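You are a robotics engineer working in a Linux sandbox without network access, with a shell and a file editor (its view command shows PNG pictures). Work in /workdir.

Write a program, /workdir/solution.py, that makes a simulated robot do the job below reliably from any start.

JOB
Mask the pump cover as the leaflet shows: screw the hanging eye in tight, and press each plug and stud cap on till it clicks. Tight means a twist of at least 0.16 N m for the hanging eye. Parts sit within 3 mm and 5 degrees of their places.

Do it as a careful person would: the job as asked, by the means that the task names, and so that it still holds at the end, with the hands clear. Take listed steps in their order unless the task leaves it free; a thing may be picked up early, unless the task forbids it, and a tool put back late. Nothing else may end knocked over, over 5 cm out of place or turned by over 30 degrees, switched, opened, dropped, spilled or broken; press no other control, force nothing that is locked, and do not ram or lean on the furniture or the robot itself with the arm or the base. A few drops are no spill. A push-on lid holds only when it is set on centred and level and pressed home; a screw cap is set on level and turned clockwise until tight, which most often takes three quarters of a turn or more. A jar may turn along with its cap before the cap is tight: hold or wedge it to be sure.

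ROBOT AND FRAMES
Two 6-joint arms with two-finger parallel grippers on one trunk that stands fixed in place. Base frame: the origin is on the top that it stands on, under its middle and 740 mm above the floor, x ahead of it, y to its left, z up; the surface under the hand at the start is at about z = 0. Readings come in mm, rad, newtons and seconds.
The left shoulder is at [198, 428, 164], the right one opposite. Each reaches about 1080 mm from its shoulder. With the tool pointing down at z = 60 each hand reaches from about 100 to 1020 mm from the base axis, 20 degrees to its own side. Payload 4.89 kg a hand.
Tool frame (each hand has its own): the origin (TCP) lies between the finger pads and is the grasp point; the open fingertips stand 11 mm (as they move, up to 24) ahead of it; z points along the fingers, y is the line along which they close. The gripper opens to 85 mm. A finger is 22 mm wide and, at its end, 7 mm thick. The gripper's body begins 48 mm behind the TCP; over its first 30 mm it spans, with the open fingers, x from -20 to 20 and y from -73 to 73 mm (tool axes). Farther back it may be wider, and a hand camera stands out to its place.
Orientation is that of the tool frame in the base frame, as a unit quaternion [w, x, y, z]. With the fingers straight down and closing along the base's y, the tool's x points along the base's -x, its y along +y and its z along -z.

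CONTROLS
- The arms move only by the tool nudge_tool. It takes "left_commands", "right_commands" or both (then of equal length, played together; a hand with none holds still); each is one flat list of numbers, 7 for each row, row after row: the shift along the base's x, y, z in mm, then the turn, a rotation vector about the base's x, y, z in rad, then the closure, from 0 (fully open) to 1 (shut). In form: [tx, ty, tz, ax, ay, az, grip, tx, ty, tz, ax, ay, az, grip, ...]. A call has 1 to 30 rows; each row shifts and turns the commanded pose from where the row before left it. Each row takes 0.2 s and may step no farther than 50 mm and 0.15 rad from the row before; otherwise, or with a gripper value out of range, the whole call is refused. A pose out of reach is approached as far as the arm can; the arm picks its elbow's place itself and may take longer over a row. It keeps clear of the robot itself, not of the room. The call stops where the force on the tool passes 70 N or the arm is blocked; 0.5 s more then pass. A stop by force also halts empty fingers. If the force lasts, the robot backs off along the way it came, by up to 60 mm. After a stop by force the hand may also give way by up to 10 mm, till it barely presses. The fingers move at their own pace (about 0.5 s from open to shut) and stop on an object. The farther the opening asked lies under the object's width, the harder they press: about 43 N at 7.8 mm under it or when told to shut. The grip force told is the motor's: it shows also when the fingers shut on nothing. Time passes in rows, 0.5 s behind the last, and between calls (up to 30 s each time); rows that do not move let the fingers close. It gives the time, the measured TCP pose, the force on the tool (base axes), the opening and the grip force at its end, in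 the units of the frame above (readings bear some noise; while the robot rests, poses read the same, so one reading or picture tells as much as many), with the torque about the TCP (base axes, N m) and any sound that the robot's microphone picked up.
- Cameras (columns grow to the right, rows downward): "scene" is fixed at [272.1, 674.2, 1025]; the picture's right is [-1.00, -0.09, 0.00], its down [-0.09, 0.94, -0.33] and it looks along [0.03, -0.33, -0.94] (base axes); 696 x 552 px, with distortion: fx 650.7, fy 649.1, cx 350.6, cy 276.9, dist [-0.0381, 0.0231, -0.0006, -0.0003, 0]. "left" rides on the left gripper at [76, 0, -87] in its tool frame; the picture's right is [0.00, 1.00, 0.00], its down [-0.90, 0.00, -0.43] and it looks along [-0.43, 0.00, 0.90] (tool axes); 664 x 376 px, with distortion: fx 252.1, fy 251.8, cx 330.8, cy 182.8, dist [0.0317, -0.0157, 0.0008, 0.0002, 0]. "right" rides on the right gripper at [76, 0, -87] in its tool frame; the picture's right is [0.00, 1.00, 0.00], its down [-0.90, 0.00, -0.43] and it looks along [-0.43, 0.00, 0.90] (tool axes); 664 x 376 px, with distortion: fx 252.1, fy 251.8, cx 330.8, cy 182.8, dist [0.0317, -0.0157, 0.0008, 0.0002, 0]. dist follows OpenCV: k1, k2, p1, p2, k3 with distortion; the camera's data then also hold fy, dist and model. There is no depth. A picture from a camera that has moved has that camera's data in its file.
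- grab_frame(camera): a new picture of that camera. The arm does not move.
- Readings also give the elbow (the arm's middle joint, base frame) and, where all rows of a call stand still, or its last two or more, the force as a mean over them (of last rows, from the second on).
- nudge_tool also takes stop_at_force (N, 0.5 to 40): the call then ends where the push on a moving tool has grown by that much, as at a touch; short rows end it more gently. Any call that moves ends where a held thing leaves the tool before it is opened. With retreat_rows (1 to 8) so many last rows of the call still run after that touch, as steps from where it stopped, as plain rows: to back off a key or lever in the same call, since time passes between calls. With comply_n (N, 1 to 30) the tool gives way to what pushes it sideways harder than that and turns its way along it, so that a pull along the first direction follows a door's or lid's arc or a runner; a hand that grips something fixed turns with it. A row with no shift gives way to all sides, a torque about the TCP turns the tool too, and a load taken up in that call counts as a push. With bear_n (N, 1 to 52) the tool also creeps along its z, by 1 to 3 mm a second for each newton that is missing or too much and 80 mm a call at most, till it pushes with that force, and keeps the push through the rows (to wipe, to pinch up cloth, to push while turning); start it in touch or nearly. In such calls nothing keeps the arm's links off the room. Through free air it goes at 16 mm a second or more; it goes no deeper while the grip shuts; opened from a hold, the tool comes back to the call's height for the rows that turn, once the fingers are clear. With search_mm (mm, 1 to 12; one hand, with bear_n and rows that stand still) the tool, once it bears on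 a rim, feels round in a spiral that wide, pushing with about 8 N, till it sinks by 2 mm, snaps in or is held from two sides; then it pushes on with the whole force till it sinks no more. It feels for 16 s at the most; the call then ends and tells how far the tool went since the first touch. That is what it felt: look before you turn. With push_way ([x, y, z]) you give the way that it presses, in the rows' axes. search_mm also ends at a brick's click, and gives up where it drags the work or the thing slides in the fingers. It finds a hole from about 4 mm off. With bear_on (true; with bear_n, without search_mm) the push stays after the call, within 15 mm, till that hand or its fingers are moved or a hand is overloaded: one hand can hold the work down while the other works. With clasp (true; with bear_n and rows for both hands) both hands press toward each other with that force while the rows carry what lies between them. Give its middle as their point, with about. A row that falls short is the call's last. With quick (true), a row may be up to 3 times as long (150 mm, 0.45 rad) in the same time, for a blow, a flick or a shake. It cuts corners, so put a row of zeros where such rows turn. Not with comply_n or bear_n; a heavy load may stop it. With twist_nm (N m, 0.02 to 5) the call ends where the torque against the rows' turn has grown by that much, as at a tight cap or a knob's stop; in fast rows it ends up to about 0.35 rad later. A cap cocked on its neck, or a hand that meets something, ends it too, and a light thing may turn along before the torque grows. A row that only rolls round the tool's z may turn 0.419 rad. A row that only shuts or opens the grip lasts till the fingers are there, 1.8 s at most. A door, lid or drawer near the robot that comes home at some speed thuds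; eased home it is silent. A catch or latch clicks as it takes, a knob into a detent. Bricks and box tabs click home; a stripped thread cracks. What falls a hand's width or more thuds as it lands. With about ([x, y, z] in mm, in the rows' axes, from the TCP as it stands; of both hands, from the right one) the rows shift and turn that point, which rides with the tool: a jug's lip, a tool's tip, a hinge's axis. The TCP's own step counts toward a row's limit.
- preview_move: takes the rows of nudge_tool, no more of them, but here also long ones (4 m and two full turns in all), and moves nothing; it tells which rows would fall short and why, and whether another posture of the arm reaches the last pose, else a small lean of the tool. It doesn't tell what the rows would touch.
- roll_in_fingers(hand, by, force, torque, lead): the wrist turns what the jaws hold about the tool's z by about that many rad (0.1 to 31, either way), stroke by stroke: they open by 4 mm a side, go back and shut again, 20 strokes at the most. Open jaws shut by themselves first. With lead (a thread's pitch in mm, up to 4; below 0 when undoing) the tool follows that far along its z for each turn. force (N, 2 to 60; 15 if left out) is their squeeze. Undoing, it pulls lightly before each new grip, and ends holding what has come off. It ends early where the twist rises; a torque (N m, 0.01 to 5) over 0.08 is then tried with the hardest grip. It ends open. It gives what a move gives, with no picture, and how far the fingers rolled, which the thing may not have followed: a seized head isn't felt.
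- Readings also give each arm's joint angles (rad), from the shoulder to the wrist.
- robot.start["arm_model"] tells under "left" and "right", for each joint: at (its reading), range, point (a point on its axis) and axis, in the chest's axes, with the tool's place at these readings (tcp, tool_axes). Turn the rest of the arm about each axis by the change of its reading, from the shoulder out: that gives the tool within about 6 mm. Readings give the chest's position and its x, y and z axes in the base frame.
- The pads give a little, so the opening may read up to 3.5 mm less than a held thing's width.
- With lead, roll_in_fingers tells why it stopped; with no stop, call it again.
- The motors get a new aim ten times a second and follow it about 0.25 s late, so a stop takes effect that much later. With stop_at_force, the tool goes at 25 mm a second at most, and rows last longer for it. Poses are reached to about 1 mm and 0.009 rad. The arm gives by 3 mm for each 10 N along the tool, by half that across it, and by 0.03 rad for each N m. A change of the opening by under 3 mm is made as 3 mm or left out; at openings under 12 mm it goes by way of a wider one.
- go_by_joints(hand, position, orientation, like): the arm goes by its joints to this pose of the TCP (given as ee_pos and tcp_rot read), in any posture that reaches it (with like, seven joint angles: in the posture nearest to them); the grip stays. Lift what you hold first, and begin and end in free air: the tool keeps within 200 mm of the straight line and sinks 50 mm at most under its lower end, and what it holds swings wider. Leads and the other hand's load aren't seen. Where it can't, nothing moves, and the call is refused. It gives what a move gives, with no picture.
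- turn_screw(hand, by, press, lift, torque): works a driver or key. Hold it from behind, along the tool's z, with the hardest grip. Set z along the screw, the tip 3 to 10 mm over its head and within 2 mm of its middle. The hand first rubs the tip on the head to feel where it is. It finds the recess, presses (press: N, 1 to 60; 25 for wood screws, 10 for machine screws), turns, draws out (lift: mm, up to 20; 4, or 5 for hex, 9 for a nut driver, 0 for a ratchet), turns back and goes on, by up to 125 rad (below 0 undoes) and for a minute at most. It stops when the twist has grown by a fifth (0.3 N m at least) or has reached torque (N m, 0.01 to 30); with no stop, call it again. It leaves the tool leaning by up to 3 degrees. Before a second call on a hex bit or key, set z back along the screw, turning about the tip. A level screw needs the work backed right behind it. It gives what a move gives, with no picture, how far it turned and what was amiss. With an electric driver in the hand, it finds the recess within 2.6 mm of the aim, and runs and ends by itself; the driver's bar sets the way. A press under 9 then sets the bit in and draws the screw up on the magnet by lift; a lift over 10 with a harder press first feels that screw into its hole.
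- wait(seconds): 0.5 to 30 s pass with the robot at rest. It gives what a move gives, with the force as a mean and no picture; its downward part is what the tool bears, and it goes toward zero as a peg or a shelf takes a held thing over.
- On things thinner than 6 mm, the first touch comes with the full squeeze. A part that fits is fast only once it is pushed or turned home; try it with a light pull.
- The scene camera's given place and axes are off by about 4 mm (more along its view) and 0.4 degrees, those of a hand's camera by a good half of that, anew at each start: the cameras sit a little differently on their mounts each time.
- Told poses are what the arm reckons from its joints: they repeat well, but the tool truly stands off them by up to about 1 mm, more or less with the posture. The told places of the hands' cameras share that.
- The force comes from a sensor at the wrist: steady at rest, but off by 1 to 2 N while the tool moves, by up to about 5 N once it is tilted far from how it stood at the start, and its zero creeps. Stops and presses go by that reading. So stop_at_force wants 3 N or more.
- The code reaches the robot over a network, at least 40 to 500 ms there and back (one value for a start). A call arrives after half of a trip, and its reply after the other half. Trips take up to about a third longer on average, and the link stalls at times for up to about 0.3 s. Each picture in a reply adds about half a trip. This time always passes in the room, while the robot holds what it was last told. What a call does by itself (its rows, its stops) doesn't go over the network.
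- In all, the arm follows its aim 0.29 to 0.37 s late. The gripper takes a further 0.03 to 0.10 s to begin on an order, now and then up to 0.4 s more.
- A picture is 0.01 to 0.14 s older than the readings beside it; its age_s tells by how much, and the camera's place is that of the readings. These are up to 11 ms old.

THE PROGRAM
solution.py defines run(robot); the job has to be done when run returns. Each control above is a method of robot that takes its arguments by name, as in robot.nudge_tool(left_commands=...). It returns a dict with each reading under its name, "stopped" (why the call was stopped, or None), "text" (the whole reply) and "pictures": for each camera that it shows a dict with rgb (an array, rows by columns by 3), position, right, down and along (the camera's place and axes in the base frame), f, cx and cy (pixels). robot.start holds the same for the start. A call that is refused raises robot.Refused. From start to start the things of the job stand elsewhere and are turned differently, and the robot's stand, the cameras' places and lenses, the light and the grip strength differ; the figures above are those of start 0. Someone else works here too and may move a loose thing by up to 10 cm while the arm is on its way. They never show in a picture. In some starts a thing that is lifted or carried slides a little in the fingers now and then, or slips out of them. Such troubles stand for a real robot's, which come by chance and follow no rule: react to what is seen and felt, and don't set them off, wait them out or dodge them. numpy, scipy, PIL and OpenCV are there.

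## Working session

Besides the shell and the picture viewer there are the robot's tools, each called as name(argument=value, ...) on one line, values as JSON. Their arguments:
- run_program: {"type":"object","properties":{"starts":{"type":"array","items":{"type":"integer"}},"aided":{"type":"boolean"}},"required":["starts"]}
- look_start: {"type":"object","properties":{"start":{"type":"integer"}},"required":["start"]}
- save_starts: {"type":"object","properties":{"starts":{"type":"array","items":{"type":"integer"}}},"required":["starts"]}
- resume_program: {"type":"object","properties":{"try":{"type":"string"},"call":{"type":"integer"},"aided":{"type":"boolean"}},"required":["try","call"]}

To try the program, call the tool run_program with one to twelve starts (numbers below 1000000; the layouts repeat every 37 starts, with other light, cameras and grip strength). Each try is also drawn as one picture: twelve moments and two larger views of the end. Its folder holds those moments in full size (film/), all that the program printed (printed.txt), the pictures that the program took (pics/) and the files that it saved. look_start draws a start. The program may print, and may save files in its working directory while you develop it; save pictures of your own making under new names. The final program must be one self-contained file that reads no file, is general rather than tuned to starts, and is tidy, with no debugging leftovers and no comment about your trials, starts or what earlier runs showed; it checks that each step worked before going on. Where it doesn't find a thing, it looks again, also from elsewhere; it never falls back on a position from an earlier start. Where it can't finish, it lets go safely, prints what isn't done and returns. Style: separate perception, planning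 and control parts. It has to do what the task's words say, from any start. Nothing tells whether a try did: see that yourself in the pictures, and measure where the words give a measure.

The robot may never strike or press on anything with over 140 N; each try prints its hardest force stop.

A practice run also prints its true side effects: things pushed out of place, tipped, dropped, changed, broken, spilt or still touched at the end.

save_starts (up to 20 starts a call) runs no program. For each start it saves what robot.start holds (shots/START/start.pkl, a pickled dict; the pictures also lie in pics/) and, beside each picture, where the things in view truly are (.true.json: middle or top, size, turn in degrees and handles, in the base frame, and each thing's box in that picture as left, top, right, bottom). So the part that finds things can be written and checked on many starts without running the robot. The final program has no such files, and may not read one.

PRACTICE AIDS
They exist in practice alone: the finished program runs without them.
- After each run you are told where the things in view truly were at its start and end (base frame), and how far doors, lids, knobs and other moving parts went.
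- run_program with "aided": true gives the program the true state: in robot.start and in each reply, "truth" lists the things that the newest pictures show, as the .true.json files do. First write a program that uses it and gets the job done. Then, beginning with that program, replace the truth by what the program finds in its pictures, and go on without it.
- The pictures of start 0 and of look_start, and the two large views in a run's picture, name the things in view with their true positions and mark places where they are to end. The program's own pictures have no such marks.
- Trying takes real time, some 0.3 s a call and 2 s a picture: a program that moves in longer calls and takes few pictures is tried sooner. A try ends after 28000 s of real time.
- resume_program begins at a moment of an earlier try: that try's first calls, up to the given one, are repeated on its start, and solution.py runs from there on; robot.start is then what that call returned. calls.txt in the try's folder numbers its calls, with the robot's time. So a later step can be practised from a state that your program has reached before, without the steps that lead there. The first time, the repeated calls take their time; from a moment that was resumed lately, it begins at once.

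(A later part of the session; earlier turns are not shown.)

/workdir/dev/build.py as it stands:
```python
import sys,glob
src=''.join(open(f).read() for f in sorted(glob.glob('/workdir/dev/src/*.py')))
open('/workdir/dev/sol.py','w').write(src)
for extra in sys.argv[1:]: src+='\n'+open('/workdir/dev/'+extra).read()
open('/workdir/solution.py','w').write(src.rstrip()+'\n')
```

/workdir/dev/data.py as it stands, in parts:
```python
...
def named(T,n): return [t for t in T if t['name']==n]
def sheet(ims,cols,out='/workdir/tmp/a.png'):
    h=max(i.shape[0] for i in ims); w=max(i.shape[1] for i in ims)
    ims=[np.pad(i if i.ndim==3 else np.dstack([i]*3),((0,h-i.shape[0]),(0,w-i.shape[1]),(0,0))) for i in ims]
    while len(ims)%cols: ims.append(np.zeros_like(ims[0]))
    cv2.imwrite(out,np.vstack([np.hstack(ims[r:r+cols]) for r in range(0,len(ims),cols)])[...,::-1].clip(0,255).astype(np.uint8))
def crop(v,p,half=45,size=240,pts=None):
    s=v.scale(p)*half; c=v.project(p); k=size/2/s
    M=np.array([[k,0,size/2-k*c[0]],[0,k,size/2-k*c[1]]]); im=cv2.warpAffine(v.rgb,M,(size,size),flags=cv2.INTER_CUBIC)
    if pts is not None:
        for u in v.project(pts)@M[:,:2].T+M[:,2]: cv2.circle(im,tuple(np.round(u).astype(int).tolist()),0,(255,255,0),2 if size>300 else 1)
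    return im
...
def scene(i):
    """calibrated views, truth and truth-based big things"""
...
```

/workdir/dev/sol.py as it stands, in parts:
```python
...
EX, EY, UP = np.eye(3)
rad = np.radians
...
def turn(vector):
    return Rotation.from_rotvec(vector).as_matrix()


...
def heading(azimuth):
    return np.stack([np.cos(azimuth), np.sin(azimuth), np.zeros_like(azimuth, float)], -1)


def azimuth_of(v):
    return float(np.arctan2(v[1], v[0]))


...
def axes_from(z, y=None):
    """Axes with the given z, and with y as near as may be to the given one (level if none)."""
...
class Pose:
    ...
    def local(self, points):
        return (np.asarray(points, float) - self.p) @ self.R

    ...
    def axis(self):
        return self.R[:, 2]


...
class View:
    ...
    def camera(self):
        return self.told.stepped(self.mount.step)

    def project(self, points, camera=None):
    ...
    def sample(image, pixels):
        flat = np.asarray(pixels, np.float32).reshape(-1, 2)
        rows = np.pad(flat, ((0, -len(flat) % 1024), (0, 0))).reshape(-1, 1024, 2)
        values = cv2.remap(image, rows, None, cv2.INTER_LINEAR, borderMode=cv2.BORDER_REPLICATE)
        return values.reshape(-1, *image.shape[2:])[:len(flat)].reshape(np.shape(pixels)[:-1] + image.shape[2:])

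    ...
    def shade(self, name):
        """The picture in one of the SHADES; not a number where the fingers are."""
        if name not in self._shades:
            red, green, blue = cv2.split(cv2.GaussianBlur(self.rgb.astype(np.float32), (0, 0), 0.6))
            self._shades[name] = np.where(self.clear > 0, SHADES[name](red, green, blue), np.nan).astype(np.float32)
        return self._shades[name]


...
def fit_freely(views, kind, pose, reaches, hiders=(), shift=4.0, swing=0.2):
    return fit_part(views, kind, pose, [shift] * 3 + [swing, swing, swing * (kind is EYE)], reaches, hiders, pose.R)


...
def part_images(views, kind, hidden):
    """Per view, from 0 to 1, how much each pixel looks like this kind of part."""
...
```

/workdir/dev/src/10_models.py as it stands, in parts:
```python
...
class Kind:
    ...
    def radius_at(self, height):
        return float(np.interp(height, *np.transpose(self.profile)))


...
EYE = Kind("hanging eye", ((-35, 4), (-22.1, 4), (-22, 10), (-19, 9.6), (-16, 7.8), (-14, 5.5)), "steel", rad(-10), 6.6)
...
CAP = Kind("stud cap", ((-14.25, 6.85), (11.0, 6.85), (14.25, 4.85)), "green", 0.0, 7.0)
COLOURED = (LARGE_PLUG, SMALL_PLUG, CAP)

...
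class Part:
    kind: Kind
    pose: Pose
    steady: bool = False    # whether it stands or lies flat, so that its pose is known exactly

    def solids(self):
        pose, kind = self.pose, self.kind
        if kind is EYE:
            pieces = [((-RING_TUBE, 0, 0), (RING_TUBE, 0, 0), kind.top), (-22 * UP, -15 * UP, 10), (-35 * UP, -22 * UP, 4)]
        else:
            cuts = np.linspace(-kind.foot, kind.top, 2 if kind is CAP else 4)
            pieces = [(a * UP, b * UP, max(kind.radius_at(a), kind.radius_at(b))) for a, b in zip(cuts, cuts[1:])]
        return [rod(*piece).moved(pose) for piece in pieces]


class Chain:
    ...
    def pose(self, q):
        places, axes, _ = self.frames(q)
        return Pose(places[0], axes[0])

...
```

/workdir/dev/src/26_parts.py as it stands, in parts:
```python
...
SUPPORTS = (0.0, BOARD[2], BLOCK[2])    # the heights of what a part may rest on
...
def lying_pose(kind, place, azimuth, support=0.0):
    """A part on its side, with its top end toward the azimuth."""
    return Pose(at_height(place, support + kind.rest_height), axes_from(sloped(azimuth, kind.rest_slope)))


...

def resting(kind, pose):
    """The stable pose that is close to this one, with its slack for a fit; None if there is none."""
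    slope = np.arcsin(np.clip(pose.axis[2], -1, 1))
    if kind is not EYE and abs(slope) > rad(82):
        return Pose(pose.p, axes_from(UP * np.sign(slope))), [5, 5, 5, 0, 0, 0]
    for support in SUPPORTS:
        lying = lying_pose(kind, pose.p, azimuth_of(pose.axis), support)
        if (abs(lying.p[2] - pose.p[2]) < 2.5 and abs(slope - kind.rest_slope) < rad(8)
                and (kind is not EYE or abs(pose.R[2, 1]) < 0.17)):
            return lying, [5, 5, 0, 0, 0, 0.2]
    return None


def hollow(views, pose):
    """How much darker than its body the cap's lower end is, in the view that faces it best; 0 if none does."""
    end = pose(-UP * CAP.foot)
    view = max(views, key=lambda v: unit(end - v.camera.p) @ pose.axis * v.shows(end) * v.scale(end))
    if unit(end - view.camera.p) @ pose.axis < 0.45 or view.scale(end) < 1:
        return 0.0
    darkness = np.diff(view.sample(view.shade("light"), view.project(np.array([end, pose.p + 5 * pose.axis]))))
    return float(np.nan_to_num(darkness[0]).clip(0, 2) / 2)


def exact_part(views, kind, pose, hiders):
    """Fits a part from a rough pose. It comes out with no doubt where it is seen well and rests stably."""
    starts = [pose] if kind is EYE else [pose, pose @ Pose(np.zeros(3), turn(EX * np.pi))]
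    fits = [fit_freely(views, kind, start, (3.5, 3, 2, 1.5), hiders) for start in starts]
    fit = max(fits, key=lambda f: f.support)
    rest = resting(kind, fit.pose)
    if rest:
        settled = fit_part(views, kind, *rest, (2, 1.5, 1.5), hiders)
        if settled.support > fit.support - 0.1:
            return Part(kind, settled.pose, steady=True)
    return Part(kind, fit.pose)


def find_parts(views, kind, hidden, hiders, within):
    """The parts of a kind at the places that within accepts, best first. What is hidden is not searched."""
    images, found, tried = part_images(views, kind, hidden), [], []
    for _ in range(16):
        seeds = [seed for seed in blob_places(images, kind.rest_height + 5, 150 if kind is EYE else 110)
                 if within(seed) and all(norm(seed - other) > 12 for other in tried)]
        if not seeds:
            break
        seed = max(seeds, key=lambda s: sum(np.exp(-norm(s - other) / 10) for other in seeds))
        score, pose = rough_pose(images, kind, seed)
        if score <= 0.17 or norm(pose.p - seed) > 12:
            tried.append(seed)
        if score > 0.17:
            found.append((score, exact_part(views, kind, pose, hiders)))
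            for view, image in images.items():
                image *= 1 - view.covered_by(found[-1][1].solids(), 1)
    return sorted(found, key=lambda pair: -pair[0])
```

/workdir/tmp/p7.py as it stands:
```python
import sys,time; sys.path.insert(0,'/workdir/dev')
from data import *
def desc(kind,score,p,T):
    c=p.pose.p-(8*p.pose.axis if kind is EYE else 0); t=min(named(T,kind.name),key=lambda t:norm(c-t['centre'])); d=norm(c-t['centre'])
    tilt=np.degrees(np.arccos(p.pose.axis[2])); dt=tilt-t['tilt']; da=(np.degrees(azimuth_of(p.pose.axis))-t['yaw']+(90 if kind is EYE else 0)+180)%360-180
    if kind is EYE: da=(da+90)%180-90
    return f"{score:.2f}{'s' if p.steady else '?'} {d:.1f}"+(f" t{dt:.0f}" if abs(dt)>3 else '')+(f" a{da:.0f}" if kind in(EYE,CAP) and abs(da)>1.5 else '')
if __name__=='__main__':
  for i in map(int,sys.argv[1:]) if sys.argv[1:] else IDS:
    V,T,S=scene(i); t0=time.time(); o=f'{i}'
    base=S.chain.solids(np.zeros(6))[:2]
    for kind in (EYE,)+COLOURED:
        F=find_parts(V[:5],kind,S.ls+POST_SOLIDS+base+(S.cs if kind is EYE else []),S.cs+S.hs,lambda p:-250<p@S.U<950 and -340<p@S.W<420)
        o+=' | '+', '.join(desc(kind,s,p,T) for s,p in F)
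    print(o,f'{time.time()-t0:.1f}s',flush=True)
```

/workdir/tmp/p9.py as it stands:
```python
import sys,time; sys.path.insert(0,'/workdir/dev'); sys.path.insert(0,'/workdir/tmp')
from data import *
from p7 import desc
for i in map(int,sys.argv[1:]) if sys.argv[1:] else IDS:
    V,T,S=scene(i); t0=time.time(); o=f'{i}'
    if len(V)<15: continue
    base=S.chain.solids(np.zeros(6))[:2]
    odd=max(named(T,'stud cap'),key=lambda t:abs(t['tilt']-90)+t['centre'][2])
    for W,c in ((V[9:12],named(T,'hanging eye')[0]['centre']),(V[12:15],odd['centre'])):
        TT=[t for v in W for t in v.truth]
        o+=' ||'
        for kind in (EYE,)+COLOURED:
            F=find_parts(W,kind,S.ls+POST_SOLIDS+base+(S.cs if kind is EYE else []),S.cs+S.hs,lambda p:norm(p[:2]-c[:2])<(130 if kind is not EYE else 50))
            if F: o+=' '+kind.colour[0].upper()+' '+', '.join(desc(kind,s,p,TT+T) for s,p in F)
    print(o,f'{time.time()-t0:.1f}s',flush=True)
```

```bash
cd /workdir && export OMP_NUM_THREADS=1 && python3 - <<'E'
p='dev/src/26_parts.py'; s=open(p).read()
a=s.index('def resting('); b=s.index('def find_parts(')
s=s[:a]+'''def resting(kind, pose):
    """The stable pose that is close to this one; None if there is none."""
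    slope = np.arcsin(np.clip(pose.axis[2], -1, 1))
    if kind is not EYE and abs(slope) > rad(85):
        return Pose(pose.p, axes_from(UP * np.sign(slope)))
    for support in SUPPORTS:
        lying = lying_pose(kind, pose.p, azimuth_of(pose.axis), support)
        if (abs(lying.p[2] - pose.p[2]) < 2.5 and abs(slope - kind.rest_slope) < rad(6)
                and (kind is not EYE or abs(pose.R[2, 1]) < 0.12)):
            return lying
    return None


def seam_depth(views, pose):
    """How clearly the dark seam near a cap's closed end shows where this pose has it."""
    heights, valleys = CAP_SEAM + np.arange(-2, 2.1, 0.25), []
    for view in views:
        arc = CAP.radius_at(CAP_SEAM) * heading(azimuth_of(pose.local(view.camera.p)) + np.linspace(-0.9, 0.9, 13))
        light = view.sample(view.shade("light"), view.project(pose(heights[:, None, None] * UP + arc)))
        valleys.append(np.nan_to_num((light[:-10] + light[10:]) / 2 - light[5:-5]).clip(-0.3, 0.3).mean(1))
    return float(np.mean(valleys, 0).max())


def end_for_end(pose):
    return pose @ Pose(np.zeros(3), turn(EX * np.pi))


def fit_either_way(views, kind, pose, hiders):
    """Fits a part from a rough pose, whichever way round it lies."""
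    starts = [pose] if kind is EYE else [pose, end_for_end(pose)]
    fits = [fit_freely(views, kind, start, (3.5, 3, 2, 1.5), hiders) for start in starts]
    return max(fits, key=lambda fit: fit.support + (1.5 * seam_depth(views, fit.pose) if kind is CAP else 0))


def exact_part(views, kind, pose, hiders):
    fit = fit_either_way(views, kind, pose, hiders)
    return Part(kind, resting(kind, fit.pose) or fit.pose, fit.support)


'''+s[b:]
s=s.replace('''        if score <= 0.17 or norm(pose.p - seed) > 12:
            tried.append(seed)
        if score > 0.17:
''','''        enough = score > (0.25 if kind is EYE else 0.4)
        if not enough or norm(pose.p - seed) > 12:
            tried.append(seed)
        if enough:
''')
open(p,'w').write(s)
p='dev/src/10_models.py'; s=open(p).read()
s=s.replace("    steady: bool = False    # whether it stands or lies flat, so that its pose is known exactly","    support: float = 0.0    # how well the pictures bear this pose out, from 0 to 1")
s=s.replace("COLOURED = (","CAP_SEAM = 6.5      # the height of a thin dark line round the cap\nCOLOURED = (")
open(p,'w').write(s)
p='tmp/p7.py'; s=open(p).read()
s=s.replace("{'s' if p.steady else '?'}","/{p.support:.2f}{'s' if resting(kind,p.pose) else '?'}").replace("if kind in(EYE,CAP) and","if kind is EYE and")
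open(p,'w').write(s)
E
python3 dev/build.py
(timeout 560 python3 tmp/p9.py 0 1 2 3 4 5 6 7 8 9 10 11 12 13 14 15 16 17 > tmp/o1.txt &  timeout 560 python3 tmp/p9.py 18 19 20 21 22 24 25 26 27 28 29 30 32 33 34 35 36 > tmp/o2.txt; wait); cat tmp/o1.txt tmp/o2.txt
(timeout 560 python3 tmp/p7.py 0 1 2 3 4 5 6 7 8 9 10 11 12 13 14 15 16 17 > tmp/o1.txt &  timeout 560 python3 tmp/p7.py 18 19 20 21 22 23 24 25 26 27 28 29 30 32 33 34 35 36 > tmp/o2.txt; wait); cat tmp/o1.txt tmp/o2.txt
```

```text
0 || S 0.42/0.56s 0.6 G 0.62/0.90s 0.5, 0.62/0.85s 0.7 || G 0.65/0.86s 0.8 1.2s
1 || S 0.39/0.46s 0.4 B 0.66/0.80s 0.5 || G 0.65/0.83s 0.3, 0.65/0.81s 0.3, 0.64/0.76s 0.7 1.5s
2 || S 0.40/0.51s 0.1 R 0.59/0.77s 1.6 || G 0.65/0.85s 0.5, 0.63/0.68s 0.8, 0.62/0.74s 0.5 1.4s
3 || S 0.44/0.50s 0.3 || G 0.64/0.84s 0.9, 0.64/0.84s 0.7 0.9s
4 || S 0.37/0.47? 1.4 a6 || G 0.62/0.80s 1.3 0.9s
5 || S 0.42/0.56s 0.2 || G 0.63/0.90? 1.0, 0.62/0.81s 0.7, 0.61/0.87s 1.1 1.1s
6 || S 0.46/0.39s 0.6 B 0.64/0.81s 0.5 || G 0.64/0.91s 0.4, 0.63/0.86s 0.4, 0.63/0.89s 0.5 1.0s
7 || S 0.43/0.47s 0.6 a2 || G 0.63/0.84s 1.1, 0.62/0.79s 0.8 0.7s
8 || S 0.43/0.45s 0.7 || S 0.25/0.34? 322.7 t-69 a85 G 0.66/0.87s 1.5, 0.65/0.92s 1.8 1.1s
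9 || S 0.42/0.44s 0.9 B 0.64/0.86s 0.8 || G 0.64/0.89? 0.7 0.9s
10 || S 0.46/0.47s 0.1 B 0.64/0.76s 0.7 G 0.65/0.86s 1.2 || G 0.63/0.87s 0.7, 0.63/0.86s 0.4, 0.62/0.89s 1.0 1.1s
11 || S 0.46/0.47s 1.4 || G 0.64/0.90? 1.0, 0.64/0.93? 1.2 0.7s
12 || S 0.28/0.34? 14.7 t68 a-44 || G 0.64/0.76s 0.8 1.2s
13 || S 0.40/0.64s 0.6 B 0.63/0.78s 0.7, 0.55/0.62? 10.7 t-31 || S 0.28/0.16? 384.6 t68 a51 G 0.64/0.90s 0.4, 0.64/0.89s 0.7, 0.62/0.88s 0.6 2.2s
14 || S 0.44/0.43s 1.7 a-2 R 0.56/0.84s 1.4 || G 0.65/0.73s 0.4, 0.63/0.91s 0.2 1.2s
15 || S 0.43/0.47s 0.8 || G 0.63/0.88s 0.5, 0.62/0.89s 0.7 0.6s
16 || S 0.43/0.53s 0.5 B 0.63/0.76s 1.2 || G 0.66/0.84s 1.0, 0.65/0.85s 0.3 1.4s
17 || S 0.42/0.50s 1.4 || G 0.65/0.88s 0.9, 0.63/0.72s 1.1 1.1s
18 || S 0.43/0.58s 0.9 || G 0.65/0.65? 13.1 t40, 0.63/0.88s 1.7, 0.62/0.86? 0.6, 0.58/0.46? 13.6 t41 1.3s
19 || S 0.38/0.54s 1.1 B 0.63/0.68s 1.1 || G 0.64/0.84s 0.8 1.1s
20 || S 0.43/0.43s 1.3 a2 R 0.59/0.78s 1.2 B 0.63/0.76s 0.6 || G 0.62/0.89s 0.5 0.9s
21 || S 0.40/0.47s 0.8, 0.26/0.25? 48.7 t-72 a90 B 0.57/0.47? 4.9 t84 || G 0.63/0.91s 0.3, 0.57/0.66? 8.9 t42 1.7s
22 || S 0.37/0.57? 0.8 a20 B 0.62/0.80s 0.6 || G 0.61/0.88s 0.5 0.7s
24 || S 0.44/0.52s 1.1 || G 0.62/0.87s 0.7, 0.62/0.95s 0.2 1.1s
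25 || S 0.41/0.43s 0.8 || G 0.64/0.93s 0.2 1.0s
26 || S 0.43/0.32s 0.4 a6 || S 0.25/0.21? 419.2 t43 a-54 G 0.64/0.83s 0.6, 0.64/0.89s 0.9, 0.64/0.82s 1.1 1.5s
27 || S 0.43/0.58s 0.6 || G 0.64/0.84s 0.4 0.8s
28 || S 0.39/0.54s 0.8 R 0.56/0.33? 8.2 t67 || 0.7s
29 || S 0.40/0.43s 0.9 || G 0.64/0.83s 0.3, 0.63/0.82s 0.4 1.4s
30 || S 0.41/0.52s 1.2 a-2 B 0.61/0.85s 1.1 || G 0.66/0.83s 0.6, 0.63/0.80s 0.7 1.0s
32 || S 0.42/0.51s 0.9 B 0.63/0.79s 0.5 || G 0.64/0.84s 0.8, 0.63/0.86s 1.2 1.4s
33 || S 0.42/0.42? 2.6 t7 R 0.58/0.73s 1.2 || G 0.66/0.76s 0.9, 0.65/0.81s 0.5, 0.63/0.78s 0.5 1.6s
34 || S 0.48/0.51s 0.5 || G 0.65/0.83s 0.5 0.9s
35 || S 0.36/0.61s 0.8 || B 0.64/0.78s 1.0 G 0.66/0.79? 0.9 t8, 0.65/0.86s 0.6, 0.63/0.83s 0.7 1.0s
36 || S 0.46/0.48s 0.7 R 0.57/0.73s 1.1 || G 0.64/0.87s 0.3 1.1s
0 | 0.42/0.65s 1.0 a3 | 0.57/0.86s 2.2 | 0.61/0.74s 0.8, 0.60/0.82s 0.4 | 0.65/0.77? 3.5 t11, 0.59/0.81? 1.0 t-9, 0.57/0.86s 0.6, 0.57/0.89s 0.3 2.4s
1 | 0.41/0.50? 2.8 a7, 0.26/0.42? 137.3 t-41 a24, 0.25/0.52? 149.4 t-7 a26, 0.25/0.44? 170.9 t51 a10 | 0.55/0.87? 2.4 t6 | 0.61/0.84s 1.3, 0.60/0.89s 1.0 | 0.63/0.89s 0.4, 0.63/0.87s 0.8, 0.63/0.89s 0.9, 0.62/0.88s 0.9 5.3s
2 | 0.40/0.66s 0.3 a3 | 0.54/0.84s 0.5 | 0.59/0.90s 0.8, 0.59/0.73? 1.0 t-6 | 0.64/0.80s 0.9, 0.59/0.87s 0.2, 0.59/0.91s 0.8, 0.58/0.96s 0.9 3.0s
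3 | 0.46/0.57s 0.5 a3 | 0.55/0.81? 3.5 t9 | 0.60/0.85s 0.5, 0.59/0.87? 2.0 t-6 | 0.63/0.85s 1.2, 0.59/0.80? 1.4 t-7, 0.57/0.83s 1.1, 0.56/0.87s 1.6 2.1s
4 | 0.34/0.61? 2.0 a9 | 0.55/0.82? 1.8 t8 | 0.60/0.91? 1.9 t-6, 0.60/0.85s 1.8 | 0.61/0.85s 0.9, 0.61/0.93s 1.8, 0.60/0.85s 0.5, 0.60/0.86s 0.9 3.3s
5 | 0.45/0.69s 0.6 a-2 | 0.55/0.80? 2.7 t7 | 0.61/0.89s 1.3, 0.60/0.86s 1.1 | 0.60/0.85s 1.3, 0.59/0.81? 0.3 t-38, 0.59/0.88? 1.6 t-4, 0.58/0.87s 1.1 2.9s
6 | 0.45/0.58? 1.2 t8 | 0.56/0.75s 1.4 | 0.62/0.92s 0.9, 0.62/0.81s 0.7 | 0.62/0.84s 0.8, 0.60/0.78s 0.4, 0.60/0.79? 0.7 t-11, 0.59/0.91s 0.5 3.3s
7 | 0.40/0.57s 1.7 | 0.55/0.85s 1.6 | 0.62/0.80s 2.3, 0.59/0.82s 1.5 | 0.59/0.82? 1.4 t-6, 0.59/0.85s 1.6, 0.58/0.85s 1.4, 0.58/0.90s 1.1 2.8s
8 | 0.43/0.63s 1.6 a-2, 0.32/0.21? 297.0 t-96 a-84 | 0.56/0.79s 3.0 | 0.61/0.87s 0.4, 0.60/0.85s 1.3 | 0.65/0.85? 1.8 t-7, 0.60/0.84s 0.6, 0.60/0.85s 1.3, 0.60/0.90s 2.0 3.2s
9 | 0.49/0.45? 1.9 | 0.56/0.88? 2.5 t7 | 0.62/0.85s 0.7, 0.62/0.73s 1.5 | 0.62/0.89s 0.9, 0.61/0.80? 3.7 t30, 0.61/0.88? 1.2, 0.60/0.87s 0.9 5.3s
10 | 0.48/0.55s 0.6 a-2, 0.27/0.32? 176.2 t-63 a18 | 0.57/0.83? 2.9 t7 | 0.60/0.88s 0.6, 0.58/0.89s 0.9 | 0.60/0.88s 1.1, 0.60/0.82s 1.3, 0.60/0.76? 2.1 t-20, 0.59/0.87s 1.0 4.9s
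11 | 0.47/0.48? 3.2 t9 | 0.54/0.89? 3.0 t7 | 0.63/0.83s 2.1, 0.62/0.85s 1.5 | 0.63/0.85? 1.9, 0.62/0.88s 2.0, 0.62/0.88s 1.2, 0.61/0.88? 5.8 t-90 5.4s
12 | 0.25/0.37? 9.5 t147 a-43 | 0.56/0.85s 1.5 | 0.61/0.88s 2.3, 0.60/0.83s 1.3 | 0.63/0.80s 1.6, 0.62/0.84s 1.3, 0.62/0.83s 1.4, 0.62/0.86s 1.0 7.8s
13 | 0.41/0.69s 0.4 | 0.55/0.82s 1.6 | 0.60/0.83s 1.3, 0.59/0.87s 1.1 | 0.60/0.93s 1.3, 0.60/0.88s 0.5, 0.60/0.90s 0.7, 0.58/0.93s 0.3 5.6s
14 | 0.48/0.47? 4.4 t6 a-3 | 0.55/0.89s 0.8 | 0.61/0.70s 1.0, 0.60/0.87s 1.0 | 0.61/0.78? 9.1 t-82, 0.60/0.77? 1.1 t-30, 0.60/0.72? 3.3 t23, 0.59/0.83s 1.1 4.7s
15 | 0.40/0.61s 1.3 | 0.56/0.76s 1.0 | 0.61/0.90s 0.9, 0.60/0.86? 1.5 t-6 | 0.60/0.80? 1.8 t-10, 0.60/0.91s 1.2, 0.60/0.89s 0.9, 0.59/0.87s 0.7 3.7s
16 | 0.43/0.58s 1.0 | 0.57/0.77? 3.0 t8 | 0.62/0.80s 0.7, 0.61/0.89s 0.7 | 0.65/0.79s 1.0, 0.64/0.87s 0.6, 0.60/0.85s 0.8, 0.60/0.89s 0.7 5.5s
17 | 0.47/0.50s 1.2 a-2, 0.26/0.56? 167.7 t-7 a71 | 0.41/0.36? 11.5 t118 | 0.59/0.75s 0.8, 0.58/0.53? 5.9 t-37 | 0.64/0.82s 0.7, 0.63/0.82? 1.8 t7, 0.63/0.78s 1.3, 0.62/0.76s 1.4 5.0s
18 | 0.40/0.66s 0.9 | 0.54/0.80s 1.1 | 0.60/0.82s 0.9, 0.59/0.86s 2.3 | 0.64/0.81s 0.5, 0.61/0.79? 1.5 t-7, 0.60/0.88? 1.4, 0.59/0.83? 2.5 t-30 3.2s
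19 | 0.41/0.62? 0.6 a-3 | 0.55/0.83? 2.2 t7 | 0.61/0.84? 1.8 t-9, 0.60/0.88s 0.7 | 0.61/0.91s 1.4, 0.61/0.82s 0.5, 0.60/0.83s 0.5, 0.59/0.92s 0.8 2.9s
20 | 0.44/0.56s 1.5 a2 | 0.56/0.80s 1.6 | 0.62/0.82s 1.5, 0.61/0.84s 1.1 | 0.61/0.78? 4.0 t22, 0.61/0.90s 0.8, 0.60/0.85? 1.6 t-6, 0.60/0.89s 0.8 5.4s
21 | 0.45/0.55s 0.4 | 0.53/0.80? 1.9 t6 | 0.61/0.88s 1.6, 0.60/0.81? 2.4 t-15 | 0.59/0.90s 1.6, 0.59/0.79s 0.8, 0.59/0.80s 0.6, 0.58/0.90s 1.6 3.0s
22 | 0.31/0.43? 125.6 t77 a88, 0.26/0.55? 75.5 t31 a-43 | 0.56/0.78? 2.1 t5 | 0.61/0.91s 0.5, 0.59/0.74s 0.5 | 0.59/0.80s 0.9, 0.57/0.88s 0.2, 0.57/0.88s 0.8, 0.57/0.88s 1.1 3.4s
23 | 0.45/0.58s 3.1 | 0.54/0.86s 1.5 | 0.62/0.83s 2.3, 0.61/0.85s 1.7 | 0.62/0.82s 2.7, 0.62/0.88s 2.8, 0.61/0.92s 2.8, 0.61/0.79? 7.2 t-48 3.7s
24 | 0.42/0.58? 1.9 t-5 a-4 | 0.57/0.73s 1.0 | 0.61/0.84s 0.7, 0.60/0.92s 0.6 | 0.60/0.88s 0.8, 0.60/0.85s 0.3, 0.59/0.87s 0.3, 0.59/0.85s 0.5 3.4s
25 | 0.43/0.45s 7.3 a50, 0.25/0.51? 29.5 t29 a56 | 0.56/0.82s 1.5 | 0.60/0.86s 0.5, 0.60/0.88s 0.9 | 0.61/0.89s 0.1, 0.61/0.79? 1.1 t-20, 0.60/0.87s 0.2, 0.60/0.83s 0.6 3.8s
26 | 0.46/0.49? 2.5 t-5 a-2, 0.30/0.36? 367.0 t48 a-88, 0.27/0.25? 178.7 t-88 a-28 | 0.55/0.70? 1.3 t6 | 0.62/0.87s 1.0, 0.61/0.79s 0.6 | 0.61/0.77? 1.0 t-15, 0.61/0.90s 1.3, 0.61/0.92? 1.9 t-7, 0.61/0.77s 0.2 5.0s
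27 | 0.40/0.73s 0.7, 0.31/0.28? 231.7 t-91 a-76 | 0.55/0.45? 13.4 t147 | 0.60/0.81s 0.8, 0.60/0.82s 1.0 | 0.63/0.83s 0.9, 0.58/0.83? 7.6 t-39, 0.58/0.81? 4.0 t33, 0.57/0.85? 0.9 t-7 3.8s
28 | 0.45/0.62? 0.7 | 0.55/0.83? 1.5 t7 | 0.59/0.83s 0.8, 0.56/0.77s 0.6 | 0.61/0.77s 1.1, 0.61/0.84s 0.4, 0.61/0.86s 0.9, 0.60/0.85s 0.7 3.6s
29 | 0.43/0.46s 1.9 a3 | 0.56/0.87? 3.5 t8 | 0.61/0.69s 1.3, 0.61/0.86s 1.3 | 0.61/0.70? 3.6 t20, 0.60/0.82? 0.7 t-7, 0.60/0.84s 0.9, 0.60/0.82s 0.6 3.8s
30 | 0.45/0.66s 0.7 a2 | 0.54/0.85s 0.3 | 0.58/0.83s 1.3, 0.57/0.87s 0.4 | 0.65/0.81s 1.3, 0.63/0.86s 0.6, 0.59/0.93s 1.2, 0.59/0.94s 1.1 4.1s
32 | 0.44/0.57s 1.1, 0.27/0.40? 525.5 t-80 a51, 0.26/0.36? 68.5 t-6 a35, 0.25/0.30? 160.3 t-59 a38 | 0.53/0.88s 1.3 | 0.61/0.88s 0.5, 0.60/0.71? 1.4 t9 | 0.60/0.82s 1.1, 0.60/0.91s 0.9, 0.60/0.87s 0.7, 0.59/0.87s 0.3 6.5s
33 | 0.46/0.61s 1.1 | 0.55/0.82s 1.8 | 0.60/0.91s 0.9, 0.59/0.88s 0.8 | 0.64/0.74s 0.7, 0.61/0.83? 1.1 t-8, 0.60/0.78s 0.7, 0.59/0.75? 1.1 t-15 4.6s
34 | 0.50/0.54? 1.6 t8 a4, 0.27/0.30? 215.8 t19 a90 | 0.56/0.82? 3.1 t6 | 0.61/0.75? 1.5 t-6, 0.61/0.73s 1.2 | 0.65/0.88? 0.6 t-7, 0.60/0.84s 1.4, 0.60/0.85s 1.8, 0.60/0.87s 1.3 5.2s
35 | 0.45/0.62s 1.2, 0.27/0.70? 154.8 t-84 a8 | 0.56/0.82? 2.3 t6 | 0.60/0.82s 0.7, 0.60/0.93s 1.0 | 0.64/0.87s 0.7, 0.60/0.86s 1.0, 0.60/0.85s 0.6, 0.59/0.90s 0.7 4.0s
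36 | 0.48/0.59s 0.9 | 0.55/0.84? 3.5 t7 | 0.62/0.83s 0.8, 0.60/0.88s 0.7 | 0.60/0.83s 1.9, 0.60/0.82s 0.6, 0.59/0.80? 2.8 t-27, 0.59/0.89s 1.0 3.9s
```

```bash
cd /workdir && export OMP_NUM_THREADS=1 && cat > tmp/p13.py <<'E'
import sys,time; sys.path.insert(0,'/workdir/dev'); sys.path.insert(0,'/workdir/tmp')
from data import *
ims=[]
for i in map(int,sys.argv[1:]):
    V,T,S=scene(i); c=np.array(named(T,'hanging eye')[0]['centre']); print(named(T,'hanging eye'))
    W=V[:5]+V[9:12]; I=part_images(W,EYE,[])
    ims+=[crop(v,c,45,220) for v in W]
    for v in W:
        rgb=v.rgb; v.rgb=np.dstack([np.nan_to_num(I[v],nan=.3)*255]*3).astype(np.uint8); ims.append(crop(v,c,45,220)); v.rgb=rgb
sheet(ims,8)
E
python3 tmp/p13.py 12 22 25
```

```text
[{'name': 'hanging eye', 'centre': [408.0, 411.0, 36.0], 'size': [38.0, 20.0, 54.0], 'yaw': -47.0, 'tilt': 5, 'foot_top_z': [8.0, 64.0]}]
[{'name': 'hanging eye', 'centre': [158.0, 101.0, 13.0], 'size': [38.0, 20.0, 54.0], 'yaw': 102.0, 'tilt': 75, 'foot_top_z': [-14.0, 41.0]}]
[{'name': 'hanging eye', 'centre': [574.0, 424.0, 8.0], 'size': [38.0, 20.0, 54.0], 'yaw': 81.0, 'tilt': 100, 'foot_top_z': [-7.0, 22.0]}]
```

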